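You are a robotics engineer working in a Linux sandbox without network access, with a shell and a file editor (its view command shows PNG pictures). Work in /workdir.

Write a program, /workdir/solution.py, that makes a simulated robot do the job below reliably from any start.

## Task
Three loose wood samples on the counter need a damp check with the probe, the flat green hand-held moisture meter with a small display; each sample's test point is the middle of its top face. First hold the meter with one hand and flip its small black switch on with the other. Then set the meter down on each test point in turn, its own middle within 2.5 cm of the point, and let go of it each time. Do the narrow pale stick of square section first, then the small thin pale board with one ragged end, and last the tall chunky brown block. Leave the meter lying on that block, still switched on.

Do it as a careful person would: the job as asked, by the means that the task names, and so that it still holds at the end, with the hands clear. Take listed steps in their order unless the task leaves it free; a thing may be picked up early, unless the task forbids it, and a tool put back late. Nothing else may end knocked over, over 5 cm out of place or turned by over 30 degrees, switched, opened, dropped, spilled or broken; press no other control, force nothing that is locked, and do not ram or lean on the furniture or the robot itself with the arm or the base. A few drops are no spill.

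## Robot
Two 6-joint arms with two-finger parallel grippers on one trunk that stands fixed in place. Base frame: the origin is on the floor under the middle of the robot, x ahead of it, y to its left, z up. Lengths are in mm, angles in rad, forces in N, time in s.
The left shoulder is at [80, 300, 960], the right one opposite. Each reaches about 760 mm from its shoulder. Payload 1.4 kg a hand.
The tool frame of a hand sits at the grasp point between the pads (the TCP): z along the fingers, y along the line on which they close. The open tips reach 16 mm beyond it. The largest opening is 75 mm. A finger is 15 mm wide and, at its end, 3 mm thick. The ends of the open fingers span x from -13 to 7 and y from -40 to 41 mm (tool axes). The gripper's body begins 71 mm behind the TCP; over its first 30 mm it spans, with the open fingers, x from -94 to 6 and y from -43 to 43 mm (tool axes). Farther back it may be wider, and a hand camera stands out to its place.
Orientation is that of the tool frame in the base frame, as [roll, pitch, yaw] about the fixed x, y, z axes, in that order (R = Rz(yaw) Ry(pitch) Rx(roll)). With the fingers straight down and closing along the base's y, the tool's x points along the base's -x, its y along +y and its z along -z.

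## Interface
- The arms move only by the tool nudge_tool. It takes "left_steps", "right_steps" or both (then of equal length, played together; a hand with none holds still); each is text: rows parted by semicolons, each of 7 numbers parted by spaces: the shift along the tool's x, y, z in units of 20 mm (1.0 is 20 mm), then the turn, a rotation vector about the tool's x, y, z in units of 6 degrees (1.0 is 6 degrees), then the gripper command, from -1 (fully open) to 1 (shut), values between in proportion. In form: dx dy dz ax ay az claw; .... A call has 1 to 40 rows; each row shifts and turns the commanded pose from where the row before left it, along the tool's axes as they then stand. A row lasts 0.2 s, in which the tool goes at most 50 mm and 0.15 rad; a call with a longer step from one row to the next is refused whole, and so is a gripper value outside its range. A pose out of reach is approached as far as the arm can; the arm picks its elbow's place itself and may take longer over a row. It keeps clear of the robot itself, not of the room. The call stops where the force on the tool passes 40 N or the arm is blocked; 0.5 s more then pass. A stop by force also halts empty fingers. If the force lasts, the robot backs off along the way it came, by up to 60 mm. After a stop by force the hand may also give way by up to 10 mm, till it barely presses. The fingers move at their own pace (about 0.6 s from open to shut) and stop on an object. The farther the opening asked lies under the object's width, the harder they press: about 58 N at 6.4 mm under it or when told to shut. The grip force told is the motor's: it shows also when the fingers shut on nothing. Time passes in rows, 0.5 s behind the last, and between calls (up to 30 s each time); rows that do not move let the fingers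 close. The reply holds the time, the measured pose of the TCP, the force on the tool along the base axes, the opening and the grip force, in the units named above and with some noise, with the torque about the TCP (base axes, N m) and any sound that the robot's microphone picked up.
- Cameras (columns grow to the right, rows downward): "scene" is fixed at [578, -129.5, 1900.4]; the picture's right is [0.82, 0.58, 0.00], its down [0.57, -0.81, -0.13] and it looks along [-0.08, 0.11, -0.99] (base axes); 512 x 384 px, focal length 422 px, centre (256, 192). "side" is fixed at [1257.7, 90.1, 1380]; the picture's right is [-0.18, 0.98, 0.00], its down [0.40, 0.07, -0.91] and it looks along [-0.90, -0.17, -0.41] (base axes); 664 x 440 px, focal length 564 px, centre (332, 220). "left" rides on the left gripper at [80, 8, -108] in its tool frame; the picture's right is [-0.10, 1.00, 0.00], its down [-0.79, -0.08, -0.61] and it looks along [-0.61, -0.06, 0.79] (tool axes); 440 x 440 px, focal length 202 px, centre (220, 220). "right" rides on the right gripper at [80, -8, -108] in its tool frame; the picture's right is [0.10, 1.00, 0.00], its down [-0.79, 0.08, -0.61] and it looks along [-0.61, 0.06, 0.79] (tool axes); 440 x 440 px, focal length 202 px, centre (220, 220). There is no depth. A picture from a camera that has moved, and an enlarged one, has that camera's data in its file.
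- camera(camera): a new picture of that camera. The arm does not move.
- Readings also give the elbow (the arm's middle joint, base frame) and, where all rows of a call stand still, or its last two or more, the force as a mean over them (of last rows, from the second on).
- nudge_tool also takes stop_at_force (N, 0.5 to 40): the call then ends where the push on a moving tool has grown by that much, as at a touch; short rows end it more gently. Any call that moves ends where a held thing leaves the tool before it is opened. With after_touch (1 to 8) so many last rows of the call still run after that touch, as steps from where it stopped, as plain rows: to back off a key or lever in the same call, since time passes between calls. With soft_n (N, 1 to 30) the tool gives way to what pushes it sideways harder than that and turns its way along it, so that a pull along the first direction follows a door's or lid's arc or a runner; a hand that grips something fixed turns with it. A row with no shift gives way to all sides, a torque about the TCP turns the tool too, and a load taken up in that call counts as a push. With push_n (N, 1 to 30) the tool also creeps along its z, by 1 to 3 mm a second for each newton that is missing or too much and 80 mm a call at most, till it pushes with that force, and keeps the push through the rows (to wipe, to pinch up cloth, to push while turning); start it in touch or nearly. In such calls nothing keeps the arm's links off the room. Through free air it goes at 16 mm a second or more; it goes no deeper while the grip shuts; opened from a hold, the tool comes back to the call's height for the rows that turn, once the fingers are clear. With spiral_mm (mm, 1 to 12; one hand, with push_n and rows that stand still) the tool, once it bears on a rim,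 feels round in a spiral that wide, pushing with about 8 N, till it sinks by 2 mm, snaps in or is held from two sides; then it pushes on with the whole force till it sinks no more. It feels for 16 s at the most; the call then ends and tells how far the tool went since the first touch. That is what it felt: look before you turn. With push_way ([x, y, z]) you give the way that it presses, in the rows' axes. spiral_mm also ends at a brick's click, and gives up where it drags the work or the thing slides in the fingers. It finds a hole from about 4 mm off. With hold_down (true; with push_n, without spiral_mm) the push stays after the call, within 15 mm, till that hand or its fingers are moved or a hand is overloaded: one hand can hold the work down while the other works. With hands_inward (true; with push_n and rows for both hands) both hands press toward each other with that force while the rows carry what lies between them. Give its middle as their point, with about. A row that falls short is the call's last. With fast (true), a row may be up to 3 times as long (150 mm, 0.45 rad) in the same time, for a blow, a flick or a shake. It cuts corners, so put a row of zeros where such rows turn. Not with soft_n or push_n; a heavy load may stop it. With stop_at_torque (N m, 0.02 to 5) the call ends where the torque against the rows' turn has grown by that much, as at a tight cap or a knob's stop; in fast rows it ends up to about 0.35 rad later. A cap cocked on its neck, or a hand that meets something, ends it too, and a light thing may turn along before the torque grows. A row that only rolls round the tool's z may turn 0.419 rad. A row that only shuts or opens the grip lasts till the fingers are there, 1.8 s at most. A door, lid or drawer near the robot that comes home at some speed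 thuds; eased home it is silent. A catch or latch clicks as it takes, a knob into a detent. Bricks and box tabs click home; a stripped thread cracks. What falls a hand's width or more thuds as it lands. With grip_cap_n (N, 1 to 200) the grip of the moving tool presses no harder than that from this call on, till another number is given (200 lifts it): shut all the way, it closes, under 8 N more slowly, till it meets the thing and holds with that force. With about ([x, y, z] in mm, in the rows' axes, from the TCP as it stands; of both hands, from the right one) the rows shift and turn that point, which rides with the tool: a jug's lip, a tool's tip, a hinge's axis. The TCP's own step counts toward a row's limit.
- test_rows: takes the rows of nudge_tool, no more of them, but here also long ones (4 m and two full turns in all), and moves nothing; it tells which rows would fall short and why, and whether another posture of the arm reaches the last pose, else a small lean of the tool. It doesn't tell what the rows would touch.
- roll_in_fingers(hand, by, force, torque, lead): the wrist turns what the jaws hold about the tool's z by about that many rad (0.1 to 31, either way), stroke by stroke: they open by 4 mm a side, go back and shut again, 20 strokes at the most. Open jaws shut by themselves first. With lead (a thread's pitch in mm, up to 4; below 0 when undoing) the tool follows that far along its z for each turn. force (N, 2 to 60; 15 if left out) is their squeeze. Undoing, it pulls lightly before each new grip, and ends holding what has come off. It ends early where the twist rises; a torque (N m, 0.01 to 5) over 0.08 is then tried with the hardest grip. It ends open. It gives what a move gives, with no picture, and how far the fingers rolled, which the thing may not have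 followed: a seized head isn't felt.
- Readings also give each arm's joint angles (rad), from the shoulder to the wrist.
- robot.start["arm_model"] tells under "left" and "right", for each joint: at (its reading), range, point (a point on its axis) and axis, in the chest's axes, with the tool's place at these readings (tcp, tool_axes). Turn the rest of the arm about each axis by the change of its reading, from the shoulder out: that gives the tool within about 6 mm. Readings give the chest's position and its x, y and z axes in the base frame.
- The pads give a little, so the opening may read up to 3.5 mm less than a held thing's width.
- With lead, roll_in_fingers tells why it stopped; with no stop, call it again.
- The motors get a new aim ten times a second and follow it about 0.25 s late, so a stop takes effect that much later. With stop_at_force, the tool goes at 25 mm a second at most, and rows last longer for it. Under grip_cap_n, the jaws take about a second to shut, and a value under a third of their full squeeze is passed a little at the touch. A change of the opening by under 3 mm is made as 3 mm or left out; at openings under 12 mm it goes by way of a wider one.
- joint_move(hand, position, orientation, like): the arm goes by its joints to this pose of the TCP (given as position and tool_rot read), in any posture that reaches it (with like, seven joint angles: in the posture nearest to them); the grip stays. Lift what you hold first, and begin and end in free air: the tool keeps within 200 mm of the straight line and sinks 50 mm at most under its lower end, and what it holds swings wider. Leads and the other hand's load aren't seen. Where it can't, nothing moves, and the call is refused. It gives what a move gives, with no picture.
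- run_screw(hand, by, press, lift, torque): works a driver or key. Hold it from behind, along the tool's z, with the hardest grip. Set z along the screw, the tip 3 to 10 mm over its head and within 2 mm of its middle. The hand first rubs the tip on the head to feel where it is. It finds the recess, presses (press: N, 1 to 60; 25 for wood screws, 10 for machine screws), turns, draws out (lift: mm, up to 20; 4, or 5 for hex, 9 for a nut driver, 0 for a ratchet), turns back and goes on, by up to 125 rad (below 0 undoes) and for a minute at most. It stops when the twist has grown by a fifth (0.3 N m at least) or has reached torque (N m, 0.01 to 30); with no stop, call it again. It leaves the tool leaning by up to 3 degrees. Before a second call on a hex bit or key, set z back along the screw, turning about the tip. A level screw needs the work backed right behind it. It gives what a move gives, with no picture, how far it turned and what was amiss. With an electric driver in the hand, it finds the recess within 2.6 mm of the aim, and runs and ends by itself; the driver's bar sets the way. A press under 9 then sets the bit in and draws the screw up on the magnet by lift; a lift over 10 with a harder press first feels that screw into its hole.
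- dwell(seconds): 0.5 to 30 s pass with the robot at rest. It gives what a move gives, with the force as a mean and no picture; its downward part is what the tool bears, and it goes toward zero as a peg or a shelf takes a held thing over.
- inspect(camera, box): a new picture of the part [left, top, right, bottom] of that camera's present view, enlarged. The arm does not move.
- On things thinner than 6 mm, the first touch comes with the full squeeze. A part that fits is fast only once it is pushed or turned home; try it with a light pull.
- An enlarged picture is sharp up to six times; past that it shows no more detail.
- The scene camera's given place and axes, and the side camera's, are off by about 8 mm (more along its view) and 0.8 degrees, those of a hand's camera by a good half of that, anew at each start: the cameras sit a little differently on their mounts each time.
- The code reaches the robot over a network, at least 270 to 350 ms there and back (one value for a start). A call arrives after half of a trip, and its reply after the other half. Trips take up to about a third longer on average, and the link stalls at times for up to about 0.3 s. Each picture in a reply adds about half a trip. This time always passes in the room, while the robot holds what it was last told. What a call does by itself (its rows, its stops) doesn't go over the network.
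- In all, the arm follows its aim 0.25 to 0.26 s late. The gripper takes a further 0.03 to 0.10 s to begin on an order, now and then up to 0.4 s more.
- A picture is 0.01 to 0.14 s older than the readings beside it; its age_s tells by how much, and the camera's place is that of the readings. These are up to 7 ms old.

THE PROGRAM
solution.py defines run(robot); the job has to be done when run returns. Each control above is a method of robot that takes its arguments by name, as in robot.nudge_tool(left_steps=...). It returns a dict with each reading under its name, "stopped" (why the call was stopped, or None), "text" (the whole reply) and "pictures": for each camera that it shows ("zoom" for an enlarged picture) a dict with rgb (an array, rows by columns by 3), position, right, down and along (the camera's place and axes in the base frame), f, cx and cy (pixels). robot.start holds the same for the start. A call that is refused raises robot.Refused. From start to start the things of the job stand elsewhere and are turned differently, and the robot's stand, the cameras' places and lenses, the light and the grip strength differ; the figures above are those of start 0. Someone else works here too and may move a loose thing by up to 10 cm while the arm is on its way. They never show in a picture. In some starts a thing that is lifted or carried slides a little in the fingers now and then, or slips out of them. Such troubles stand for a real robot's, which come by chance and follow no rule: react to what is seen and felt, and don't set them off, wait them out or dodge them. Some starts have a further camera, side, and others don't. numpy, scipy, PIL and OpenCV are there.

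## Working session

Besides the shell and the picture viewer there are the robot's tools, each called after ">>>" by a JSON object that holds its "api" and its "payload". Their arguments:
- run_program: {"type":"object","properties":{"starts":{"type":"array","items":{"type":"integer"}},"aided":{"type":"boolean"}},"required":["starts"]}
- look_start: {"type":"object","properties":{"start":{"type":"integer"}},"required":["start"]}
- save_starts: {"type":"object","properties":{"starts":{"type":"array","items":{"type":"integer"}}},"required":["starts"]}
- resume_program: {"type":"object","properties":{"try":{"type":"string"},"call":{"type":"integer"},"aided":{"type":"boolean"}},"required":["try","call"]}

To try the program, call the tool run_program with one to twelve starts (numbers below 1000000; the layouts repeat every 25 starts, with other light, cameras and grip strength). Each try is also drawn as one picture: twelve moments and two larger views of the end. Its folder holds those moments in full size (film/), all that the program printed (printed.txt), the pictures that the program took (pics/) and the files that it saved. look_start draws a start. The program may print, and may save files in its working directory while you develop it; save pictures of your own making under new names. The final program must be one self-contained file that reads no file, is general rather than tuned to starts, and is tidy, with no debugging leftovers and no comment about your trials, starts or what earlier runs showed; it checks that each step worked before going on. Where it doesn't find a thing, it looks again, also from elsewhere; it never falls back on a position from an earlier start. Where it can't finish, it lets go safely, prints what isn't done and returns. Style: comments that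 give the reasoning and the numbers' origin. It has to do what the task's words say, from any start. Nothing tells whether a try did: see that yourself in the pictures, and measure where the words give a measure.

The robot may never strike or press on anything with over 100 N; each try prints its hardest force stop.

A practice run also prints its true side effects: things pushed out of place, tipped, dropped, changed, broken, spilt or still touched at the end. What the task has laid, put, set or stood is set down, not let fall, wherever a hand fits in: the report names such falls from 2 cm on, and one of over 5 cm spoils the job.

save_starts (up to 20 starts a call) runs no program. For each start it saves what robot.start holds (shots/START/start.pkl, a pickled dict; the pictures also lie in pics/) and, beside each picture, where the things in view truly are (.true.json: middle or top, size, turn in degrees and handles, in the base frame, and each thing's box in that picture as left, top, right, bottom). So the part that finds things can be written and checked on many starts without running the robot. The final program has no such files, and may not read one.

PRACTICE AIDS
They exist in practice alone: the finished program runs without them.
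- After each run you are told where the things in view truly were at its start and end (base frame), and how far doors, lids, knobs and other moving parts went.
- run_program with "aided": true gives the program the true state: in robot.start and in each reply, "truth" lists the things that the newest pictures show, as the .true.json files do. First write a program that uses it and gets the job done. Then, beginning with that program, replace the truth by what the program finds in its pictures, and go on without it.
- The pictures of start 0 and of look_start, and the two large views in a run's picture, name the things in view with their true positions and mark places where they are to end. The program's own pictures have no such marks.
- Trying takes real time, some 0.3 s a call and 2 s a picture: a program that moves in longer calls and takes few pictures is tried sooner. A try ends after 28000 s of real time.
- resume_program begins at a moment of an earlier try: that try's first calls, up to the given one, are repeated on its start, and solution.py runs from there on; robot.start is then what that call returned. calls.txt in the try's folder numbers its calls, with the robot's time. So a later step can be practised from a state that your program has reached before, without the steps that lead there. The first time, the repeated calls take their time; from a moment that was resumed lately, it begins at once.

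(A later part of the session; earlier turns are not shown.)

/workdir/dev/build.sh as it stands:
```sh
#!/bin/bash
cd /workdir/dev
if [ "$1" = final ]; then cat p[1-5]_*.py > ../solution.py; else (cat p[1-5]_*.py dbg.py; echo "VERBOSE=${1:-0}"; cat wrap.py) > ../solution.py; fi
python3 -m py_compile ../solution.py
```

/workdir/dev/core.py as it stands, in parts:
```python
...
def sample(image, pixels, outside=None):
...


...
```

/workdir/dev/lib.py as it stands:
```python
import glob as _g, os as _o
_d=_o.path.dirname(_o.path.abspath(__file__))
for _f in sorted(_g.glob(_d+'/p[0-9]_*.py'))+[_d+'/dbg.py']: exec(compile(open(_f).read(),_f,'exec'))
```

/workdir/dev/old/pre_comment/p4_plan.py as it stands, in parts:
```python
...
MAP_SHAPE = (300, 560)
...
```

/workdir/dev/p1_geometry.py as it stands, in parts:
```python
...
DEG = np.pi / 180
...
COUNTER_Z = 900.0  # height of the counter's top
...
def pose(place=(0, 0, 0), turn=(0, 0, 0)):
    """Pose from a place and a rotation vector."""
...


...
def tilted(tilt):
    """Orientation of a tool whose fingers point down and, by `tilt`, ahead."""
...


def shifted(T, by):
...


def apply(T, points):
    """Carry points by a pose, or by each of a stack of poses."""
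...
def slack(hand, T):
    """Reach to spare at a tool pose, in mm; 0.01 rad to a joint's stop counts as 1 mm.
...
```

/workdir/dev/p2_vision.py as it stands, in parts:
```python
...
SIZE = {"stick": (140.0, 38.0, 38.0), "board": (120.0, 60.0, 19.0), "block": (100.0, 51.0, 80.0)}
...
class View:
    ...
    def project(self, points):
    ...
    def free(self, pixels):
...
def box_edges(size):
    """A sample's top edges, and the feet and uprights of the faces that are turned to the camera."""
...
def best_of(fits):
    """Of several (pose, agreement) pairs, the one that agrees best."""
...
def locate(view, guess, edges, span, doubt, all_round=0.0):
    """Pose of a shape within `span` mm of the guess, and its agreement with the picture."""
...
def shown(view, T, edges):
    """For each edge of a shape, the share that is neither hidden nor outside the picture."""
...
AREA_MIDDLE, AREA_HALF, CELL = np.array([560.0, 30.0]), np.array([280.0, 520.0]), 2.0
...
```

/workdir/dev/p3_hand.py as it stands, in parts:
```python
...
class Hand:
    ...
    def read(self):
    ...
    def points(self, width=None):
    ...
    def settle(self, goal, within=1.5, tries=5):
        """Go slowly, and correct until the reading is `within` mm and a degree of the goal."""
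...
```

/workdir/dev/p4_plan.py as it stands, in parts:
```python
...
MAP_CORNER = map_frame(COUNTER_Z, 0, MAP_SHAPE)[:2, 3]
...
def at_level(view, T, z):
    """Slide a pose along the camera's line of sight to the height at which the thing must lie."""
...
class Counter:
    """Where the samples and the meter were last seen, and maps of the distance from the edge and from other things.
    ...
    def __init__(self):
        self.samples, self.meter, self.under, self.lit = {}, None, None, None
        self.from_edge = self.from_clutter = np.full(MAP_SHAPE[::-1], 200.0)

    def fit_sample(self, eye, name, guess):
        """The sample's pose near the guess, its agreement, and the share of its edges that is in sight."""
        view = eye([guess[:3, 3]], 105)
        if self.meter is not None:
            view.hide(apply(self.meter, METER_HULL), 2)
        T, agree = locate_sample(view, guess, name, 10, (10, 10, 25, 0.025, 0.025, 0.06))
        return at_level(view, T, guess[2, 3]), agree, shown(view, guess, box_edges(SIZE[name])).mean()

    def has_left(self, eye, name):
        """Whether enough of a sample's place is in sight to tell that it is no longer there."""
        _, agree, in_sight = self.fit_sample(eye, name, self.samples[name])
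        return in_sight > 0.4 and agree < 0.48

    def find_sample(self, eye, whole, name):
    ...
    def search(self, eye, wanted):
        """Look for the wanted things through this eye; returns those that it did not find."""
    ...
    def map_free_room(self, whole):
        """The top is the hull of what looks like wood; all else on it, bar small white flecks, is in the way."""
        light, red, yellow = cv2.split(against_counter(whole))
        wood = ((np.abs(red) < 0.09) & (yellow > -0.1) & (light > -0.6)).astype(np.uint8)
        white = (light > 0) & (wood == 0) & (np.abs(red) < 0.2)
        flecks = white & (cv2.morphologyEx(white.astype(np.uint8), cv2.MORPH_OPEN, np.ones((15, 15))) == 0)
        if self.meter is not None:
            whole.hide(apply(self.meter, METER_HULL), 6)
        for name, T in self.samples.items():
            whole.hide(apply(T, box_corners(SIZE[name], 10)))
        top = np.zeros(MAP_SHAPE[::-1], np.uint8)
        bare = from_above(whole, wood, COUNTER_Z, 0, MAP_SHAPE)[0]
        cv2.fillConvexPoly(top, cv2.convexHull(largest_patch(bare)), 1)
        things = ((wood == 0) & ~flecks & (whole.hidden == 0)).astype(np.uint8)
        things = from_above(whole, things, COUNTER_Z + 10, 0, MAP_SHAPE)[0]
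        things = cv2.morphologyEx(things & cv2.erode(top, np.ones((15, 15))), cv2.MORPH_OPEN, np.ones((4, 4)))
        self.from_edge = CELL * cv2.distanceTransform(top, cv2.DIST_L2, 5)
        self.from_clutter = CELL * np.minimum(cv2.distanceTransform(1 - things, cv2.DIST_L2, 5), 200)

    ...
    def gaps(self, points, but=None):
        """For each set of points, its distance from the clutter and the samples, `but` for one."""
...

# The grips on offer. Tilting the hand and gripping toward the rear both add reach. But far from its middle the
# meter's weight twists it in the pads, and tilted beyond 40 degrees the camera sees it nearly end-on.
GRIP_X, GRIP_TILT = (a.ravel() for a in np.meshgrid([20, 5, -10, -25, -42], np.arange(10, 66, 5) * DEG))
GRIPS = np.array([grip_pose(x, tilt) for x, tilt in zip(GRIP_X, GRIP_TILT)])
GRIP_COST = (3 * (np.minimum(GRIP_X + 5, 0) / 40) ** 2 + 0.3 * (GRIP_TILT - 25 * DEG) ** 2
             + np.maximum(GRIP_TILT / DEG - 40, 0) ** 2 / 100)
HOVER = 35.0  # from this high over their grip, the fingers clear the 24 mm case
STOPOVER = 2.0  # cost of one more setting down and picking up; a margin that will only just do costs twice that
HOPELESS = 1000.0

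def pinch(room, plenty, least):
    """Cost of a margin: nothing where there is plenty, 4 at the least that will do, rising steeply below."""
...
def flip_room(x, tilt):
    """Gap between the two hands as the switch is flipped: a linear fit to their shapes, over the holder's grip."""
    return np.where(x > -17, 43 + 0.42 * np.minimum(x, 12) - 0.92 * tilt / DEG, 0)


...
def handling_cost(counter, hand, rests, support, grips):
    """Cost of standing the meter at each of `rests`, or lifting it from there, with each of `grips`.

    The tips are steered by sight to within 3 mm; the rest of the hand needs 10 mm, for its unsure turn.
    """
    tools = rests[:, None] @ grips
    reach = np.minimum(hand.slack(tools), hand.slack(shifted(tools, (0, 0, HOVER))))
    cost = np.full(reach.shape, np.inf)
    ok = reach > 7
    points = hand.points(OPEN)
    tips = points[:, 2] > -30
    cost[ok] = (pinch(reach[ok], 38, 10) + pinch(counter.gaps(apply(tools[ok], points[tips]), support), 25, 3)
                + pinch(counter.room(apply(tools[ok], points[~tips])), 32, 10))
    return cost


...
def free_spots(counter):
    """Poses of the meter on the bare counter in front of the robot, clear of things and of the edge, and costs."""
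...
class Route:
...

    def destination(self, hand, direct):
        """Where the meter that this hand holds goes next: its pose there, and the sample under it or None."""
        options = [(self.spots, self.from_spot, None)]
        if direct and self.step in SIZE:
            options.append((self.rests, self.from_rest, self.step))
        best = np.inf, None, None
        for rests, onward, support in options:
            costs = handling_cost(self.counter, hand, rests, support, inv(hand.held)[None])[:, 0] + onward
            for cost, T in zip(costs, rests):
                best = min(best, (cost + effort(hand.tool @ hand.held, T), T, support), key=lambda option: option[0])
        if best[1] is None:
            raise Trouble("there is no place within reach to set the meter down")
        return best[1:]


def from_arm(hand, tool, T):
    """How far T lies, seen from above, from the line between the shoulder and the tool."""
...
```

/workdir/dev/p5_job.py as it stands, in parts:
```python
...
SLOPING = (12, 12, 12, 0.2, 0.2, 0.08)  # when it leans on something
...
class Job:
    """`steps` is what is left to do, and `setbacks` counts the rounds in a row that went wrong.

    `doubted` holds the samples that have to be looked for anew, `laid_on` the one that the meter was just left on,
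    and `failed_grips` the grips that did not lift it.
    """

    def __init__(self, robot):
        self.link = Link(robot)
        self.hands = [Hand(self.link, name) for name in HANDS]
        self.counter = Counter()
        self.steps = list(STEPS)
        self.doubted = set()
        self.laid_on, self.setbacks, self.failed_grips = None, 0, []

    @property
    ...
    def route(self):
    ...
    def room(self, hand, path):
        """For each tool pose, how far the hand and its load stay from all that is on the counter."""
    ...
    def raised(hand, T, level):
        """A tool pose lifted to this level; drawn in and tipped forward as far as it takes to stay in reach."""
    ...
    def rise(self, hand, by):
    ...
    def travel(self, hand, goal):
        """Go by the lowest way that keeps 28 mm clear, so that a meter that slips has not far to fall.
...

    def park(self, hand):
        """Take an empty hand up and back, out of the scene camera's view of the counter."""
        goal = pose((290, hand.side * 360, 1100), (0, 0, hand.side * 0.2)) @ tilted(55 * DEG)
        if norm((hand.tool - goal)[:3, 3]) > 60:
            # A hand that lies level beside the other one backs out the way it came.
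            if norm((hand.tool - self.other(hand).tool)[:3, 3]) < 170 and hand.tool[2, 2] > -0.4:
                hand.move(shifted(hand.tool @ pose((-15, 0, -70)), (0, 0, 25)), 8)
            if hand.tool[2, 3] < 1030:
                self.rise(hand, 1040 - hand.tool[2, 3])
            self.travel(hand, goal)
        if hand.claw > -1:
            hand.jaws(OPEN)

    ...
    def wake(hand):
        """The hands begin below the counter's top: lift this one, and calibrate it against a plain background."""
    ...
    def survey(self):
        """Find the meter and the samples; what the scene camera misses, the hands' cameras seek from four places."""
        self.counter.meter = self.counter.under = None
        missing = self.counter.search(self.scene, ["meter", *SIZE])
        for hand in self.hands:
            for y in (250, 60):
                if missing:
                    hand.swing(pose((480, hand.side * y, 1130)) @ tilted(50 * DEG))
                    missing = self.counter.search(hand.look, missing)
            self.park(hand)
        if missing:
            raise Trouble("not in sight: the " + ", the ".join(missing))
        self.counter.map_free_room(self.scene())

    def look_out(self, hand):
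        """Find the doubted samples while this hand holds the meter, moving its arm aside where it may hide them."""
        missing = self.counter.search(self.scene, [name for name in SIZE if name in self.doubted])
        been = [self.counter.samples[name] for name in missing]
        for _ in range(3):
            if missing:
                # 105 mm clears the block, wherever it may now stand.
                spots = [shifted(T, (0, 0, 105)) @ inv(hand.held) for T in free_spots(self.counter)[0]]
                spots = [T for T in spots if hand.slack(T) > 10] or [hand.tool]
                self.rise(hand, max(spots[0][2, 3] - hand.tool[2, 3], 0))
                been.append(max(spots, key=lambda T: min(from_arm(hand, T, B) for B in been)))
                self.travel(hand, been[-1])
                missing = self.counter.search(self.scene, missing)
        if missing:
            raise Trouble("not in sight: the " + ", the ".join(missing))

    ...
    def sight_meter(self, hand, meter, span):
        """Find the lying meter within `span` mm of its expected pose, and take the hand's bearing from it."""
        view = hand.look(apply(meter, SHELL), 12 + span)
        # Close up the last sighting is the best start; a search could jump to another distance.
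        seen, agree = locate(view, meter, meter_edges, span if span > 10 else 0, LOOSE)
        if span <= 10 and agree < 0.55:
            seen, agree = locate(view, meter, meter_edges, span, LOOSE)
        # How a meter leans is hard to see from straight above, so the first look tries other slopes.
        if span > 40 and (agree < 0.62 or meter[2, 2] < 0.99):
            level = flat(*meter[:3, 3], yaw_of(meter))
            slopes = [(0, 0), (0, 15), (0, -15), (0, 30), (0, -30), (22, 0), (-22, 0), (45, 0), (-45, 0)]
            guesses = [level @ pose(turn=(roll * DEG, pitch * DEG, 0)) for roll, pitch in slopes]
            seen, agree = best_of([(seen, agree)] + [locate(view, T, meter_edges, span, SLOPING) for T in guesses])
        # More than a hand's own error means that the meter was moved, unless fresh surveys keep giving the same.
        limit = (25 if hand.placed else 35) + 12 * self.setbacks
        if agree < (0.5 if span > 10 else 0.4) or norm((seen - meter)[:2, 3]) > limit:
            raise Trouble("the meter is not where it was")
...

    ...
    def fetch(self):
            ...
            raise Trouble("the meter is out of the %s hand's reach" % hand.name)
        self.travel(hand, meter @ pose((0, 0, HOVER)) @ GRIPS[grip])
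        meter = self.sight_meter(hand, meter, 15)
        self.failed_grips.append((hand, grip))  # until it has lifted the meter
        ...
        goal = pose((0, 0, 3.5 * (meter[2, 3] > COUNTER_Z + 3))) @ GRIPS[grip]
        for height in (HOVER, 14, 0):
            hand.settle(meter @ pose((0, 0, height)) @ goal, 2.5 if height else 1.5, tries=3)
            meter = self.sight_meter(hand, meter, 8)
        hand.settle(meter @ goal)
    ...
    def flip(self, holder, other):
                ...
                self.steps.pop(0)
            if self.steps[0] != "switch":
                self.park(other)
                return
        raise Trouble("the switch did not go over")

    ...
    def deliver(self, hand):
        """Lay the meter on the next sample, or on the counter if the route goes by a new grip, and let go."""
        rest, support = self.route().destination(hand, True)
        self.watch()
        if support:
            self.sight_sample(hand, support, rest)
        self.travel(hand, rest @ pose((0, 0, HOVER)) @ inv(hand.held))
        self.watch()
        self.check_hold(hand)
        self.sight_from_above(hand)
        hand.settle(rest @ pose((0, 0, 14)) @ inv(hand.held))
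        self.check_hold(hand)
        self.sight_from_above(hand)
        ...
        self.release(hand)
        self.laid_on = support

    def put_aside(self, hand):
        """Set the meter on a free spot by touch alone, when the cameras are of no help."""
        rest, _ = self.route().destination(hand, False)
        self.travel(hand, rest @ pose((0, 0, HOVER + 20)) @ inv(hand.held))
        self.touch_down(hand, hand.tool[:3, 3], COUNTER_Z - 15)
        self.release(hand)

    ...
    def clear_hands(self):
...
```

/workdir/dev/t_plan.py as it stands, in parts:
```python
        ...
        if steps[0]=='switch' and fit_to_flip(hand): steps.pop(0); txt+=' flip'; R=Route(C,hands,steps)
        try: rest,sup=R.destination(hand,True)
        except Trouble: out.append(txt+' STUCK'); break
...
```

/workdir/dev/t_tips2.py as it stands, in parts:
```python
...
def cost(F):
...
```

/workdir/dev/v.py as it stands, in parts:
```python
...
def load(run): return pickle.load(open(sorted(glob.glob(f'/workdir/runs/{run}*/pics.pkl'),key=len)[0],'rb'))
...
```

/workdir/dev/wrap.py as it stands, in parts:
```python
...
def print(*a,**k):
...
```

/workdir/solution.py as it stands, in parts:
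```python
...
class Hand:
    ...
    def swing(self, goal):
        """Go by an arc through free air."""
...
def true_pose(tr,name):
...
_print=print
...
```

```bash
cd /workdir/dev; python3 - <<'E'
import pickle,numpy as np
R=pickle.load(open('seen.pkl','rb'))
A=np.array([r[3:] for r in R]); 
there=A[:,3]<28; gone=A[:,3]>=28
print(there.sum(),gone.sum())
print('present but agree<0.48:')
for r in R:
    if r[6]<28 and r[3]<.5 and max(r[4],r[5])>.3: print(r[0],r[1],r[2],'agree %.2f mean %.2f weighted %.2f off %.0f'%r[3:])
print('gone:')
for r in R:
    if r[6]>=28: print(r[0],r[1],r[2],'agree %.2f mean %.2f weighted %.2f off %.0f'%r[3:])
E
```

```text
3075 252
present but agree<0.48:
s/014_start4 122 board agree 0.48 mean 0.49 weighted 0.31 off 5
s/014_start4 124 board agree 0.48 mean 0.49 weighted 0.31 off 5
/015_start15 91 board agree 0.42 mean 0.39 weighted 0.40 off 7
s/015_start5 78 block agree 0.19 mean 0.62 weighted 0.60 off 10
/018_start18 84 stick agree 0.48 mean 0.54 weighted 0.38 off 3
/018_start22 176 board agree 0.23 mean 1.00 weighted 1.00 off 4
/018_start22 178 board agree 0.24 mean 1.00 weighted 1.00 off 4
/019_start47 158 board agree 0.44 mean 0.44 weighted 0.45 off 12
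021_start104 124 board agree 0.43 mean 0.46 weighted 0.27 off 10
021_start104 126 board agree 0.42 mean 0.46 weighted 0.27 off 10
021_start104 131 board agree 0.41 mean 0.46 weighted 0.27 off 10
021_start104 136 board agree 0.42 mean 0.46 weighted 0.27 off 10
021_start104 141 board agree 0.43 mean 0.46 weighted 0.27 off 10
021_start104 146 board agree 0.41 mean 0.46 weighted 0.27 off 10
021_start104 151 board agree 0.42 mean 0.46 weighted 0.26 off 10
021_start104 156 board agree 0.40 mean 0.46 weighted 0.27 off 10
021_start104 161 board agree 0.43 mean 0.46 weighted 0.26 off 10
gone:
s/014_start4 125 board agree 0.31 mean 1.00 weighted 1.00 off 336
s/014_start5 4 stick agree 0.90 mean 1.00 weighted 1.00 off 29
s/014_start5 5 board agree 0.66 mean 1.00 weighted 1.00 off 37
s/014_start5 6 block agree 0.74 mean 1.00 weighted 1.00 off 35
s/014_start5 9 stick agree 0.88 mean 1.00 weighted 1.00 off 31
s/014_start5 10 board agree 0.67 mean 1.00 weighted 1.00 off 34
s/014_start5 11 block agree 0.71 mean 1.00 weighted 1.00 off 36
s/014_start5 19 stick agree 0.90 mean 1.00 weighted 1.00 off 31
s/014_start5 20 board agree 0.56 mean 0.33 weighted 0.34 off 34
s/014_start5 21 block agree 0.74 mean 0.97 weighted 0.98 off 36
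s/014_start5 33 stick agree 0.90 mean 1.00 weighted 1.00 off 31
s/014_start5 34 board agree 0.68 mean 1.00 weighted 1.00 off 34
s/014_start5 35 block agree 0.71 mean 1.00 weighted 1.00 off 36
s/014_start5 37 stick agree 0.87 mean 1.00 weighted 1.00 off 31
s/014_start5 38 board agree 0.67 mean 1.00 weighted 1.00 off 34
s/014_start5 39 block agree 0.74 mean 1.00 weighted 1.00 off 36
s/014_start5 41 stick agree 0.83 mean 0.35 weighted 0.21 off 31
s/014_start5 42 board agree 0.68 mean 1.00 weighted 1.00 off 34
s/014_start5 43 block agree 0.71 mean 1.00 weighted 1.00 off 36
s/014_start5 48 stick agree 0.91 mean 0.78 weighted 0.59 off 31
s/014_start5 49 board agree 0.67 mean 1.00 weighted 1.00 off 34
s/014_start5 50 block agree 0.73 mean 1.00 weighted 1.00 off 36
s/014_start5 53 board agree 0.67 mean 1.00 weighted 1.00 off 34
s/014_start5 54 block agree 0.71 mean 1.00 weighted 1.00 off 36
s/014_start5 61 stick agree 0.84 mean 0.37 weighted 0.25 off 31
s/014_start5 62 board agree 0.67 mean 1.00 weighted 1.00 off 34
s/014_start5 63 block agree 0.72 mean 1.00 weighted 1.00 off 36
s/014_start5 65 stick agree 0.90 mean 1.00 weighted 1.00 off 31
s/014_start5 66 board agree 0.72 mean 0.39 weighted 0.45 off 34
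s/014_start5 67 block agree 0.73 mean 1.00 weighted 1.00 off 36
s/014_start5 69 stick agree 0.87 mean 1.00 weighted 1.00 off 31
s/014_start5 70 board agree 0.47 mean 0.20 weighted 0.15 off 34
s/014_start5 71 block agree 0.49 mean 0.60 weighted 0.63 off 36
s/014_start5 76 stick agree 0.89 mean 1.00 weighted 1.00 off 31
s/014_start5 77 board agree 0.67 mean 0.43 weighted 0.46 off 34
s/014_start5 78 block agree 0.72 mean 1.00 weighted 1.00 off 36
s/014_start5 81 stick agree 0.87 mean 1.00 weighted 1.00 off 31
s/014_start5 82 block agree 0.70 mean 0.48 weighted 0.56 off 36
s/014_start5 89 stick agree 0.87 mean 1.00 weighted 1.00 off 31
s/014_start5 90 board agree 0.55 mean 0.23 weighted 0.18 off 34
s/014_start5 91 block agree 0.56 mean 0.59 weighted 0.64 off 36
s/014_start5 92 stick agree 0.88 mean 1.00 weighted 1.00 off 31
s/014_start5 93 board agree 0.74 mean 0.65 weighted 0.65 off 34
s/014_start5 94 block agree 0.71 mean 1.00 weighted 1.00 off 36
s/014_start5 99 stick agree 0.87 mean 1.00 weighted 1.00 off 31
s/014_start5 100 board agree 0.68 mean 1.00 weighted 1.00 off 34
s/014_start5 101 block agree 0.72 mean 1.00 weighted 1.00 off 36
s/014_start5 104 stick agree 0.87 mean 1.00 weighted 1.00 off 31
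s/014_start5 105 board agree 0.82 mean 0.35 weighted 0.36 off 34
s/014_start5 106 block agree 0.72 mean 1.00 weighted 1.00 off 36
s/014_start5 114 stick agree 0.88 mean 1.00 weighted 1.00 off 31
s/014_start5 115 board agree 0.73 mean 0.78 weighted 0.81 off 34
s/014_start5 116 block agree 0.74 mean 1.00 weighted 1.00 off 36
s/014_start5 132 stick agree 0.88 mean 1.00 weighted 1.00 off 31
s/014_start5 133 board agree 0.72 mean 0.80 weighted 0.83 off 34
s/014_start5 134 block agree 0.71 mean 1.00 weighted 1.00 off 36
s/014_start5 135 stick agree 0.87 mean 1.00 weighted 1.00 off 31
s/014_start5 136 board agree 0.67 mean 1.00 weighted 1.00 off 34
s/014_start5 137 block agree 0.72 mean 1.00 weighted 1.00 off 36
s/014_start5 142 stick agree 0.89 mean 1.00 weighted 1.00 off 31
s/014_start5 143 board agree 0.67 mean 1.00 weighted 1.00 off 34
s/014_start5 144 block agree 0.72 mean 1.00 weighted 1.00 off 36
s/014_start5 147 stick agree 0.88 mean 1.00 weighted 1.00 off 31
s/014_start5 148 board agree 0.81 mean 0.72 weighted 0.69 off 34
s/014_start5 149 block agree 0.72 mean 1.00 weighted 1.00 off 36
s/014_start5 157 stick agree 0.88 mean 1.00 weighted 1.00 off 31
s/014_start5 158 board agree 0.72 mean 0.84 weighted 0.92 off 34
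s/014_start5 159 block agree 0.71 mean 1.00 weighted 1.00 off 36
s/014_start5 179 stick agree 0.88 mean 1.00 weighted 1.00 off 31
s/014_start5 180 board agree 0.71 mean 0.85 weighted 0.93 off 34
s/014_start5 181 block agree 0.70 mean 1.00 weighted 1.00 off 36
s/014_start5 200 stick agree 0.88 mean 1.00 weighted 1.00 off 31
s/014_start5 201 board agree 0.70 mean 0.87 weighted 0.97 off 34
s/014_start5 202 block agree 0.71 mean 1.00 weighted 1.00 off 36
s/014_start5 220 stick agree 0.87 mean 1.00 weighted 1.00 off 31
s/014_start5 221 board agree 0.68 mean 1.00 weighted 1.00 off 34
s/014_start5 222 block agree 0.73 mean 1.00 weighted 1.00 off 36
s/014_start5 225 stick agree 0.88 mean 1.00 weighted 1.00 off 31
s/014_start5 226 board agree 0.67 mean 1.00 weighted 1.00 off 34
s/014_start5 227 block agree 0.73 mean 1.00 weighted 1.00 off 36
s/014_start5 235 stick agree 0.88 mean 1.00 weighted 1.00 off 31
s/014_start5 236 board agree 0.68 mean 1.00 weighted 1.00 off 34
s/014_start5 237 block agree 0.70 mean 1.00 weighted 1.00 off 36
s/014_start5 255 stick agree 0.88 mean 1.00 weighted 1.00 off 31
s/014_start5 256 board agree 0.71 mean 0.98 weighted 0.97 off 34
s/014_start5 257 block agree 0.70 mean 1.00 weighted 1.00 off 36
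s/014_start5 276 stick agree 0.88 mean 1.00 weighted 1.00 off 31
s/014_start5 277 board agree 0.68 mean 1.00 weighted 1.00 off 34
s/014_start5 278 block agree 0.70 mean 1.00 weighted 1.00 off 36
s/014_start5 295 stick agree 0.89 mean 1.00 weighted 1.00 off 31
s/014_start5 296 board agree 0.68 mean 1.00 weighted 1.00 off 34
s/014_start5 297 block agree 0.73 mean 1.00 weighted 1.00 off 36
s/014_start5 300 stick agree 0.88 mean 1.00 weighted 1.00 off 31
s/014_start5 301 board agree 0.69 mean 1.00 weighted 0.99 off 34
s/014_start5 302 block agree 0.73 mean 1.00 weighted 1.00 off 36
s/014_start5 310 stick agree 0.88 mean 1.00 weighted 1.00 off 31
s/014_start5 311 board agree 0.68 mean 1.00 weighted 1.00 off 34
s/014_start5 312 block agree 0.71 mean 1.00 weighted 1.00 off 36
s/014_start5 331 stick agree 0.88 mean 1.00 weighted 1.00 off 31
s/014_start5 332 board agree 0.69 mean 1.00 weighted 1.00 off 34
s/014_start5 333 block agree 0.70 mean 1.00 weighted 1.00 off 36
s/014_start5 352 stick agree 0.88 mean 1.00 weighted 1.00 off 31
s/014_start5 353 board agree 0.70 mean 0.99 weighted 0.98 off 34
s/014_start5 354 block agree 0.71 mean 1.00 weighted 1.00 off 36
s/014_start5 372 stick agree 0.88 mean 1.00 weighted 1.00 off 31
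s/014_start5 373 board agree 0.67 mean 1.00 weighted 1.00 off 34
s/014_start5 374 block agree 0.73 mean 1.00 weighted 1.00 off 36
s/014_start5 377 stick agree 0.88 mean 1.00 weighted 1.00 off 31
s/014_start5 378 board agree 0.67 mean 1.00 weighted 1.00 off 34
s/014_start5 379 block agree 0.71 mean 1.00 weighted 1.00 off 36
s/014_start5 387 stick agree 0.88 mean 1.00 weighted 1.00 off 31
s/014_start5 388 board agree 0.71 mean 0.84 weighted 0.92 off 34
s/014_start5 389 block agree 0.71 mean 1.00 weighted 1.00 off 36
s/014_start5 408 stick agree 0.88 mean 1.00 weighted 1.00 off 31
s/014_start5 409 board agree 0.73 mean 0.83 weighted 0.89 off 34
s/014_start5 410 block agree 0.71 mean 1.00 weighted 1.00 off 36
s/014_start5 429 stick agree 0.88 mean 1.00 weighted 1.00 off 31
s/014_start5 430 board agree 0.71 mean 0.87 weighted 0.95 off 34
s/014_start5 431 block agree 0.70 mean 1.00 weighted 1.00 off 36
s/014_start5 449 stick agree 0.86 mean 1.00 weighted 1.00 off 31
s/014_start5 450 board agree 0.68 mean 1.00 weighted 1.00 off 34
s/014_start5 451 block agree 0.73 mean 1.00 weighted 1.00 off 36
s/014_start5 454 stick agree 0.88 mean 1.00 weighted 1.00 off 31
s/014_start5 455 board agree 0.67 mean 1.00 weighted 1.00 off 34
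s/014_start5 456 block agree 0.70 mean 1.00 weighted 1.00 off 36
s/014_start5 464 stick agree 0.88 mean 1.00 weighted 1.00 off 31
s/014_start5 465 board agree 0.68 mean 1.00 weighted 1.00 off 34
s/014_start5 466 block agree 0.69 mean 1.00 weighted 1.00 off 36
s/014_start5 484 stick agree 0.88 mean 1.00 weighted 1.00 off 31
s/014_start5 485 board agree 0.68 mean 1.00 weighted 1.00 off 34
s/014_start5 486 block agree 0.71 mean 1.00 weighted 1.00 off 36
s/014_start5 505 stick agree 0.88 mean 1.00 weighted 1.00 off 31
s/014_start5 506 board agree 0.68 mean 1.00 weighted 1.00 off 34
s/014_start5 507 block agree 0.70 mean 1.00 weighted 1.00 off 36
s/014_start5 525 stick agree 0.85 mean 1.00 weighted 1.00 off 31
s/014_start5 526 board agree 0.68 mean 1.00 weighted 1.00 off 34
s/014_start5 527 block agree 0.71 mean 1.00 weighted 1.00 off 36
s/014_start5 530 stick agree 0.88 mean 1.00 weighted 1.00 off 31
s/014_start5 531 board agree 0.67 mean 1.00 weighted 1.00 off 34
s/014_start5 532 block agree 0.72 mean 1.00 weighted 1.00 off 36
s/014_start5 540 stick agree 0.88 mean 1.00 weighted 1.00 off 31
s/014_start5 541 board agree 0.68 mean 1.00 weighted 1.00 off 34
s/014_start5 542 block agree 0.71 mean 1.00 weighted 1.00 off 36
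s/014_start5 561 stick agree 0.88 mean 1.00 weighted 1.00 off 31
s/014_start5 562 board agree 0.68 mean 1.00 weighted 1.00 off 34
s/014_start5 563 block agree 0.73 mean 1.00 weighted 1.00 off 36
s/014_start5 582 stick agree 0.89 mean 1.00 weighted 1.00 off 31
s/014_start5 583 board agree 0.68 mean 1.00 weighted 1.00 off 34
s/014_start5 584 block agree 0.71 mean 1.00 weighted 1.00 off 36
s/014_start5 602 stick agree 0.86 mean 1.00 weighted 1.00 off 31
s/014_start5 603 board agree 0.68 mean 1.00 weighted 1.00 off 34
s/014_start5 604 block agree 0.71 mean 1.00 weighted 1.00 off 36
s/014_start5 607 stick agree 0.88 mean 1.00 weighted 1.00 off 31
s/014_start5 608 board agree 0.67 mean 1.00 weighted 1.00 off 34
s/014_start5 609 block agree 0.72 mean 1.00 weighted 1.00 off 36
s/014_start5 617 stick agree 0.89 mean 1.00 weighted 1.00 off 31
s/014_start5 618 board agree 0.68 mean 1.00 weighted 1.00 off 34
s/014_start5 619 block agree 0.71 mean 1.00 weighted 1.00 off 36
s/014_start5 637 stick agree 0.88 mean 1.00 weighted 1.00 off 31
s/014_start5 638 board agree 0.68 mean 1.00 weighted 1.00 off 34
s/014_start5 639 block agree 0.69 mean 1.00 weighted 1.00 off 36
/015_start14 107 board agree 0.20 mean 0.71 weighted 0.68 off 105
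/015_start14 108 board agree 0.23 mean 1.00 weighted 1.00 off 266
/015_start14 109 board agree 0.20 mean 0.46 weighted 0.59 off 125
/015_start14 127 board agree 0.20 mean 1.00 weighted 1.00 off 269
/015_start14 128 board agree 0.20 mean 0.78 weighted 0.79 off 112
/015_start14 129 board agree 0.28 mean 1.00 weighted 1.00 off 245
s/015_start5 4 stick agree 0.90 mean 1.00 weighted 1.00 off 29
s/015_start5 5 board agree 0.66 mean 1.00 weighted 1.00 off 37
s/015_start5 6 block agree 0.74 mean 1.00 weighted 1.00 off 35
s/015_start5 9 stick agree 0.88 mean 1.00 weighted 1.00 off 31
s/015_start5 10 board agree 0.68 mean 1.00 weighted 1.00 off 34
s/015_start5 11 block agree 0.72 mean 1.00 weighted 1.00 off 36
s/015_start5 19 stick agree 0.90 mean 1.00 weighted 1.00 off 31
s/015_start5 20 board agree 0.56 mean 0.74 weighted 0.75 off 34
s/015_start5 21 block agree 0.75 mean 1.00 weighted 1.00 off 36
s/015_start5 34 stick agree 0.90 mean 1.00 weighted 1.00 off 31
s/015_start5 35 board agree 0.67 mean 1.00 weighted 1.00 off 34
s/015_start5 36 block agree 0.71 mean 1.00 weighted 1.00 off 36
s/015_start5 38 stick agree 0.87 mean 1.00 weighted 1.00 off 31
s/015_start5 39 board agree 0.67 mean 1.00 weighted 1.00 off 34
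s/015_start5 40 block agree 0.72 mean 1.00 weighted 1.00 off 36
s/015_start5 42 stick agree 0.82 mean 0.34 weighted 0.20 off 31
s/015_start5 43 board agree 0.68 mean 1.00 weighted 1.00 off 34
s/015_start5 44 block agree 0.71 mean 1.00 weighted 1.00 off 36
s/015_start5 51 stick agree 0.92 mean 0.78 weighted 0.58 off 31
s/015_start5 52 board agree 0.67 mean 1.00 weighted 1.00 off 34
s/015_start5 53 block agree 0.73 mean 1.00 weighted 1.00 off 36
s/015_start5 56 board agree 0.68 mean 1.00 weighted 1.00 off 34
s/015_start5 57 block agree 0.71 mean 1.00 weighted 1.00 off 36
s/015_start5 64 stick agree 0.83 mean 0.36 weighted 0.23 off 31
s/015_start5 65 board agree 0.68 mean 1.00 weighted 1.00 off 34
s/015_start5 66 block agree 0.72 mean 1.00 weighted 1.00 off 36
s/015_start5 68 stick agree 0.88 mean 1.00 weighted 1.00 off 31
s/015_start5 69 board agree 0.70 mean 0.35 weighted 0.36 off 34
s/015_start5 70 block agree 0.73 mean 1.00 weighted 1.00 off 36
s/015_start5 72 stick agree 0.87 mean 1.00 weighted 1.00 off 31
s/015_start5 73 board agree 0.63 mean 0.21 weighted 0.17 off 34
s/015_start5 74 block agree 0.46 mean 0.56 weighted 0.59 off 36
s/015_start5 76 block agree 0.56 mean 0.56 weighted 0.59 off 36
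s/015_start5 77 block agree 0.55 mean 0.56 weighted 0.60 off 37
s/015_start5 79 block agree 0.40 mean 1.00 weighted 1.00 off 351
s/015_start5 81 block agree 0.71 mean 1.00 weighted 1.00 off 36
s/015_start5 83 stick agree 0.91 mean 0.94 weighted 0.99 off 31
s/015_start5 84 board agree 0.67 mean 1.00 weighted 1.00 off 34
s/015_start5 86 stick agree 0.88 mean 1.00 weighted 1.00 off 31
s/015_start5 87 board agree 0.67 mean 0.38 weighted 0.43 off 34
s/015_start5 89 stick agree 0.85 mean 1.00 weighted 1.00 off 31
s/015_start5 90 board agree 0.68 mean 0.23 weighted 0.19 off 34
s/015_start5 97 stick agree 0.90 mean 1.00 weighted 1.00 off 31
s/015_start5 98 board agree 0.60 mean 0.42 weighted 0.46 off 34
s/015_start5 99 block agree 0.71 mean 1.00 weighted 1.00 off 36
s/015_start5 102 stick agree 0.90 mean 1.00 weighted 1.00 off 31
s/015_start5 103 block agree 0.74 mean 0.37 weighted 0.41 off 36
s/015_start5 110 stick agree 0.90 mean 1.00 weighted 1.00 off 31
s/015_start5 111 board agree 0.45 mean 0.29 weighted 0.27 off 29
s/015_start5 112 block agree 0.73 mean 0.37 weighted 0.40 off 36
s/015_start5 114 stick agree 0.90 mean 1.00 weighted 1.00 off 31
s/015_start5 115 board agree 0.78 mean 0.84 weighted 0.75 off 29
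s/015_start5 116 block agree 0.49 mean 0.03 weighted 0.03 off 36
s/015_start5 118 stick agree 0.89 mean 1.00 weighted 1.00 off 31
s/015_start5 119 board agree 0.67 mean 1.00 weighted 1.00 off 29
s/015_start5 120 block agree 0.89 mean 0.43 weighted 0.42 off 36
s/015_start5 127 stick agree 0.90 mean 1.00 weighted 1.00 off 31
s/015_start5 128 board agree 0.68 mean 1.00 weighted 1.00 off 29
s/015_start5 129 block agree 0.87 mean 0.47 weighted 0.46 off 36
/018_start19 4 stick agree 0.20 mean 0.93 weighted 0.96 off 266
/019_start19 4 stick agree 0.22 mean 0.93 weighted 0.96 off 266
021_start104 127 board agree 0.32 mean 1.00 weighted 1.00 off 325
021_start104 128 board agree 0.34 mean 1.00 weighted 1.00 off 299
021_start104 129 board agree 0.16 mean 1.00 weighted 1.00 off 358
021_start104 132 board agree 0.34 mean 1.00 weighted 1.00 off 323
021_start104 133 board agree 0.27 mean 1.00 weighted 1.00 off 345
021_start104 134 board agree 0.37 mean 1.00 weighted 1.00 off 299
021_start104 137 board agree 0.35 mean 1.00 weighted 1.00 off 320
021_start104 138 board agree 0.31 mean 1.00 weighted 1.00 off 343
021_start104 139 board agree 0.34 mean 1.00 weighted 1.00 off 299
021_start104 142 board agree 0.38 mean 1.00 weighted 1.00 off 323
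021_start104 143 board agree 0.34 mean 1.00 weighted 1.00 off 299
021_start104 144 board agree 0.16 mean 1.00 weighted 1.00 off 361
021_start104 147 board agree 0.35 mean 1.00 weighted 1.00 off 323
021_start104 148 board agree 0.37 mean 1.00 weighted 1.00 off 299
021_start104 149 board agree 0.18 mean 1.00 weighted 1.00 off 361
021_start104 152 board agree 0.35 mean 1.00 weighted 1.00 off 323
021_start104 153 board agree 0.34 mean 1.00 weighted 1.00 off 299
021_start104 154 board agree 0.18 mean 1.00 weighted 1.00 off 361
021_start104 157 board agree 0.35 mean 1.00 weighted 1.00 off 323
021_start104 158 board agree 0.15 mean 1.00 weighted 1.00 off 361
021_start104 159 board agree 0.34 mean 1.00 weighted 1.00 off 299
021_start104 162 board agree 0.35 mean 1.00 weighted 1.00 off 323
021_start104 163 board agree 0.35 mean 1.00 weighted 1.00 off 299
021_start104 164 board agree 0.18 mean 1.00 weighted 1.00 off 361
```

```bash
cd /workdir/dev; python3 - <<'E'
import re
def sub(f,a,b):
    s=open(f).read(); assert s.count(a)==1,(f,a,s.count(a)); open(f,'w').write(s.replace(a,b))
P='p4_plan.py'; J='p5_job.py'
sub(P,'''        return at_level(view, T, guess[2, 3]), agree, shown(view, guess, box_edges(SIZE[name])).mean()
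''','''        points = np.vstack([points for points, _, _ in box_edges(SIZE[name])(view, guess)])
        return at_level(view, T, guess[2, 3]), agree, view.free(view.project(apply(guess, points))).mean()
''')
sub(P,'''        return in_sight > 0.4 and agree < 0.48
''','''        # The less of it shows, the less the sample itself agrees.
        return in_sight > 0.4 and agree < 0.28 + 0.2 * in_sight
''')
sub(P,'''        self.from_edge = self.from_clutter = np.full(MAP_SHAPE[::-1], 200.0)
''','''        self.from_edge = self.from_clutter = np.full(MAP_SHAPE[::-1], 200.0)
        self.front = 0.0  # x of the edge that faces the robot
''')
sub(P,'''        self.from_edge = CELL * cv2.distanceTransform(top, cv2.DIST_L2, 5)
''','''        self.front = MAP_CORNER[0] + CELL * top.any(0).argmax()
        self.from_edge = CELL * cv2.distanceTransform(top, cv2.DIST_L2, 5)
''')
sub(P,'''# The grips on offer. Tilting the hand and gripping toward the rear both add reach. But far from its middle the
# meter's weight twists it in the pads, and tilted beyond 40 degrees the camera sees it nearly end-on.
''','''# The grips on offer. Tilting the hand and gripping toward the rear both add reach. But far from its middle the
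# meter's weight twists it in the pads, the more readily where the rear tapers, and tilted beyond 40 degrees the
# camera sees it nearly end-on.
''')
sub(P,'''GRIP_COST = (3 * (np.minimum(GRIP_X + 5, 0) / 40) ** 2 + 0.3 * (GRIP_TILT - 25 * DEG) ** 2
''','''GRIP_COST = (np.where(GRIP_X < -5, 3, 1.5) * ((GRIP_X + 5) / 40) ** 2 + 0.3 * (GRIP_TILT - 25 * DEG) ** 2
''')
sub(P,'''HOVER = 35.0  # from this high over their grip, the fingers clear the 24 mm case
''','''HOVER = 35.0  # from this high over their grip, the fingers clear the 24 mm case
CLOSE = 14.0  # from this high on, the hand must come straight down
''')
sub(P,'''    reach = np.minimum(hand.slack(tools), hand.slack(shifted(tools, (0, 0, HOVER))))
''','''    reach = np.minimum(hand.slack(tools), hand.slack(shifted(tools, (0, 0, CLOSE))))
''')
sub(P,'''    cost[ok] = (pinch(reach[ok], 38, 10) + pinch(counter.gaps(apply(tools[ok], points[tips]), support), 25, 3)
                + pinch(counter.room(apply(tools[ok], points[~tips])), 32, 10))
''','''    # A hand that is tilted far has its camera below the fingertips, for which there is room in front of the counter.
    body = apply(tools[ok], points[~tips])
    body[..., 2] += np.maximum(counter.front - 15 - body[..., 0], 0)
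    cost[ok] = (pinch(reach[ok], 45, 17) + pinch(counter.gaps(apply(tools[ok], points[tips]), support), 25, 3)
                + pinch(counter.room(body), 32, 10))
''')
sub(P,'''    def destination(self, hand, direct):
        """Where the meter that this hand holds goes next: its pose there, and the sample under it or None."""
        options = [(self.spots, self.from_spot, None)]
        if direct and self.step in SIZE:
            options.append((self.rests, self.from_rest, self.step))
''','''    def destination(self, hand, bonus):
        """Where the meter that this hand holds goes next: its pose there, and the sample under it or None.

        `bonus` is taken off the cost of going straight to the sample.
        """
        options = [(self.spots, self.from_spot, None)]
        if self.step in SIZE:
            options.append((self.rests, self.from_rest - bonus, self.step))
''')
sub(J,'''        rest, support = self.route().destination(hand, True)
''','''        # Grips come out a little off the plan, so a second and third stop for a better one are worth ever less.
        rest, support = self.route().destination(hand, 2 * STOPOVER * self.stops ** 2)
''')
sub(J,'''        rest, _ = self.route().destination(hand, False)
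''','''        rest, _ = self.route().destination(hand, -np.inf)
''')
sub(J,'''        self.laid_on = support

''','''        self.laid_on, self.stops = support, 0 if support else self.stops + 1

''')
sub(J,'''    `doubted` holds the samples that have to be looked for anew, `laid_on` the one that the meter was just left on,
    and `failed_grips` the grips that did not lift it.
''','''    `doubted` holds the samples that have to be looked for anew, `laid_on` the one that the meter was just left on,
    `stops` how often it has been left on the counter since the last step, and `failed_grips` the grips that did not
    lift it.
''')
sub(J,'''        self.laid_on, self.setbacks, self.failed_grips = None, 0, []
''','''        self.laid_on, self.stops, self.setbacks, self.failed_grips = None, 0, 0, []
''')
sub(J,'''            if self.steps[0] != "switch":
                self.park(other)
''','''            if self.steps[0] != "switch":
                self.stops = 0
                self.park(other)
''')
sub(J,'''        self.travel(hand, rest @ pose((0, 0, HOVER)) @ inv(hand.held))
''','''        self.hover(hand, rest @ inv(hand.held), HOVER)
''')
sub(J,'''        hand.settle(rest @ pose((0, 0, 14)) @ inv(hand.held))
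''','''        hand.settle(rest @ pose((0, 0, CLOSE)) @ inv(hand.held))
''')
sub(J,'''        self.travel(hand, rest @ pose((0, 0, HOVER + 20)) @ inv(hand.held))
''','''        self.hover(hand, rest @ inv(hand.held), HOVER + 20)
''')
sub(J,'''    def park(self, hand):
''','''    def hover(self, hand, tool, height):
        self.travel(hand, self.raised(hand, tool, tool[2, 3] + height))

    def park(self, hand):
''')
sub(J,'''        self.travel(hand, meter @ pose((0, 0, HOVER)) @ GRIPS[grip])
''','''        self.travel(hand, self.raised(hand, meter @ pose((0, 0, HOVER)) @ GRIPS[grip], 0))
''')
sub(J,'''        for height in (HOVER, 14, 0):
            hand.settle(meter @ pose((0, 0, height)) @ goal, 2.5 if height else 1.5, tries=3)
''','''        for height in (HOVER, CLOSE, 0):
            tool = meter @ pose((0, 0, height)) @ goal
            hand.settle(self.raised(hand, tool, 0) if height > CLOSE else tool, 2.5 if height else 1.5, tries=3)
''')
sub(J,'''                spots = [shifted(T, (0, 0, 105)) @ inv(hand.held) for T in free_spots(self.counter)[0]]
                spots = [T for T in spots if hand.slack(T) > 10] or [hand.tool]
                self.rise(hand, max(spots[0][2, 3] - hand.tool[2, 3], 0))
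                been.append(max(spots, key=lambda T: min(from_arm(hand, T, B) for B in been)))
                self.travel(hand, been[-1])
''','''                self.rise(hand, max(COUNTER_Z + 105 - (hand.tool @ hand.held)[2, 3], 0))
                spots = [T for T in free_spots(self.counter)[0] @ inv(hand.held) if hand.slack(T) > 10] or [hand.tool]
                been.append(max(spots, key=lambda T: min(from_arm(hand, T, B) for B in been)))
                self.travel(hand, self.raised(hand, been[-1], hand.tool[2, 3]))
''')
sub(J,'''            seen, agree = best_of([(seen, agree)] + [locate(view, T, meter_edges, span, SLOPING) for T in guesses])
''','''            sloped = best_of(locate(view, T, meter_edges, span, SLOPING) for T in guesses)
            # With all that freedom some slope always agrees a little better, so it must do clearly so.
            if sloped[1] > agree + 0.1 * (meter[2, 2] > 0.99 and agree > 0.5):
                seen, agree = sloped
''')
E
sed -i 's/rest,sup=R.destination(hand,True)/rest,sup=R.destination(hand,0)/' t_plan.py
OMP_NUM_THREADS=1 python3 t_plan.py > plan_after.txt; cat plan_after.txt
python3 - <<'E'
from lib import *
for x in (360,400,440):
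  for z in (1050,1100,1150):
    print(x,z,[(t,[int(slack('left',pose((x,y,z))@tilted(t*DEG))) for y in (250,60)]) for t in (0,10,20,30)])
E
```

```text
0 l(-25,40)s49 =15.1>- s120 | l(5,25)s43 flip>- s43 | l(-10,50)s118>st s37 | l(-25,55)s71>bo s41 | r(-10,50)s45>bl s67
1 l(20,30)s43 =14.7 flip>- s49 | l(-42,55)s94>st s36 | l(-42,55)s36>bo s36 | r(-10,45)s45>bl s49
2 l(-10,35)s59 =2.4>- s98 | l(5,25)s52 flip>st s46 | l(-10,40)s107>bo s48 | r(-10,35)s55>bl s55
3 l(20,45)s37 =5.5>- s112 | l(5,25)s55 flip>st s50 | l(-25,40)s108>bo s77 | r(-25,40)s51>bl s54
4 l(-10,50)s43 =9.9>- s129 | l(5,30)s31 flip>st s55 | l(-25,50)s116>bo s42 | r(-10,40)s49>bl s50
5 l(5,25)s43 =2.5 flip>- s53 | l(-10,35)s102>st s56 | l(-10,40)s77>bo s55 | r(-10,30)s53>bl s56
6 l(20,25)s73 =2.9 flip>st s61 | l(20,30)s75>bo s72 | r(-10,40)s56>bl s52
7 l(20,30)s91 =6.1 flip>st s40 | l(20,40)s58>bo s50 | r(-10,45)s48>bl s106
8 l(5,30)s49 =1.2 flip>st s52 | l(-10,30)s52>bo s81 | r(-10,40)s50>bl s45
9 l(-10,35)s55 =4.5>- s96 | l(5,20)s49 flip>st s46 | l(-10,25)s57>- s54 | r(-10,40)s59>bo s52 | r(-10,40)s52>bl s46
10 l(5,25)s67 =3.2 flip>st s45 | l(5,35)s63>bo s49 | r(-10,25)s67>bl s58
11 r(-10,45)s46 =7.2>- s45 | l(5,30)s42 flip>st s69 | l(-25,50)s109>bo s46 | r(-10,40)s66>bl s52
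12 l(5,30)s45 =1.1 flip>st s68 | l(-10,30)s69>bo s53 | r(-10,25)s49>bl s50
13 l(-10,45)s34 =22.9>- s96 | l(5,35)s40 flip>- s40 | l(-42,55)s116>st s43 | l(-42,55)s43>bo s43 | r(-10,50)s48>bl s89
14 l(5,30)s44 =15.5 flip>- s74 | l(-10,50)s104>st s34 | l(-25,50)s40>bo s34 | r(-25,50)s39>bl s81
15 l(5,30)s39 =1.6 flip>st s85 | l(-10,40)s94>bo s40 | r(-10,35)s47>bl s57
16 l(-10,40)s49 =13.1>- s116 | l(5,25)s60 flip>st s51 | l(-25,50)s96>bo s39 | l(-25,50)s39>bl s72
17 l(5,30)s39 =1.4 flip>st s76 | l(-10,35)s89>bo s55 | r(-10,40)s56>bl s92
18 l(-10,15)s52 =2.2 flip>- s52 | l(-10,35)s106>st s68 | l(-10,35)s68>bo s78 | r(-10,40)s79>bl s51
19 l(5,40)s58 =3.2>- s108 | l(20,30)s53 flip>st s43 | l(-10,40)s105>bo s48 | r(-10,40)s82>bl s52
20 l(5,30)s35 =4.8 flip>- s61 | l(-10,40)s113>st s51 | l(-10,45)s71>bo s46 | r(-10,35)s51>bl s71
21 l(20,35)s45 =3.1 flip>st s37 | l(-10,45)s106>bo s51 | r(-10,35)s58>bl s71
22 l(-10,40)s57 =14.0>- s79 | l(5,35)s44 flip>- s44 | l(-10,40)s79>st s54 | l(-10,40)s54>- s44 | r(-25,50)s55>bo s47 | r(-25,50)s47>bl s47
23 l(5,30)s52 =3.5 flip>- s88 | l(-10,40)s117>st s45 | l(-10,40)s45>bo s50 | r(-10,40)s58>bl s90
24 l(5,20)s44 =0.3 flip>st s59 | l(-10,30)s86>bo s62 | r(-10,30)s49>bl s52
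360 1050 [(0, [-12, -48]), (10, [7, -10]), (20, [28, 12]), (30, [48, 33])]
360 1100 [(0, [-41, -55]), (10, [-16, -46]), (20, [6, -18]), (30, [28, 9])]
360 1150 [(0, [-71, -70]), (10, [-61, -52]), (20, [-21, -43]), (30, [5, -34])]
400 1050 [(0, [-22, -44]), (10, [3, -34]), (20, [26, 6]), (30, [49, 32])]
400 1100 [(0, [-59, -59]), (10, [-26, -41]), (20, [3, -32]), (30, [28, 4])]
400 1150 [(0, [-65, -94]), (10, [-54, -72]), (20, [-39, -48]), (30, [3, -28])]
440 1050 [(0, [-47, -55]), (10, [-6, -30]), (20, [22, -16]), (30, [48, 27])]
440 1100 [(0, [-54, -86]), (10, [-43, -61]), (20, [-5, -33]), (30, [26, -15])]
440 1150 [(0, [-76, -118]), (10, [-51, -95]), (20, [-37, -69]), (30, [-5, -39])]
```

```bash
cd /workdir/runs; for d in 01[4589]_start* 021_start*; do awk '/held/{h=$0} / flip /{print h; }' $d/log.txt | sed 's/.*held [a-z]* \[//; s/\].*//' | awk -v d=$d '{printf "(%.0f,%.0f) ",$1,180-$5}'; done; echo
```

```text
(6,25) (4,35) (4,34) (6,25) (17,29) (20,35) (20,24) (20,34) (20,34) (20,34) (21,34) (21,34) (21,34) (19,34) (19,34) (19,34) (19,35) (19,35) (19,35) (18,34) (18,34) (18,34) (20,35) (20,35) (20,35) (19,35) (19,35) (8,24) (18,30) (5,30) (6,25) (19,25) (19,25) (21,25) (20,25) (20,25) (20,25) (20,25) (20,25) (20,25) (4,20) (4,20) (4,20) (4,20) (4,20) (5,24) (21,30) (4,35) (21,30) (6,31) (20,25) (20,25) (20,25) (22,31) (22,31) (22,31) (20,25) (20,25) (20,25) (20,25) (20,25) (20,25) (19,24) (19,24) (19,24) (21,25) (21,25) (21,25) (20,25) (20,25) (20,25) (19,25) (19,25) (19,25) (20,25) (20,25) (19,35) (20,25) (7,30) (20,30) (20,25) (6,30) (21,24) (20,34) (6,30) (20,30) (24,24) (6,25) (6,25) (4,30) (5,30) (19,30) (15,28) (5,25) (21,25) (5,35) (4,26) (21,30) (21,31) (21,31) (20,30) (6,24) 
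```

```bash
cd /workdir/dev; python3 - <<'E'
def sub(f,a,b):
    s=open(f).read(); assert s.count(a)==1,(f,a,s.count(a)); open(f,'w').write(s.replace(a,b))
P='p4_plan.py'; J='p5_job.py'
sub(P,'''    """Gap between the two hands as the switch is flipped: a linear fit to their shapes, over the holder's grip."""
    return np.where(x > -17,''','''    """Gap between the two hands as the switch is flipped: a linear fit to their shapes, for grips ahead of it."""
    return np.where(x > -3,''')
sub(J,'''            for y in (250, 60):
                if missing:
                    hand.swing(pose((480, hand.side * y, 1130)) @ tilted(50 * DEG))
''','''            for y, z in ((270, 1100), (70, 1070)):  # as high as the wrist allows with the camera facing the counter
                if missing:
                    hand.swing(pose((400, hand.side * y, z)) @ tilted(30 * DEG))
''')
E
cat > e_fb.py <<'E'
def run(robot):
    j=Job(robot)
    try:
        for h in j.hands: j.wake(h)
        j.clear_hands(); out=[]
        for hand in j.hands:
            for y, z in ((270, 1100), (70, 1070)):
                hand.swing(pose((400, hand.side * y, z)) @ tilted(30 * DEG))
                c=Counter(); miss=c.search(hand.look,["meter",*SIZE]); tr=list(TR.values())
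                out.append(' '.join(f'{n[:2]}{np.linalg.norm((T-true_pose(tr,n))[:2,3]):.0f}' for n,T in {**c.samples,'meter':c.meter}.items() if T is not None))
            j.park(hand)
        _print(' | '.join(out))
    finally: pickle.dump(PICS,open('pics.pkl','wb'))
E
./build.sh 0; cat e_fb.py >> ../solution.py
```

```text
(no output)
```

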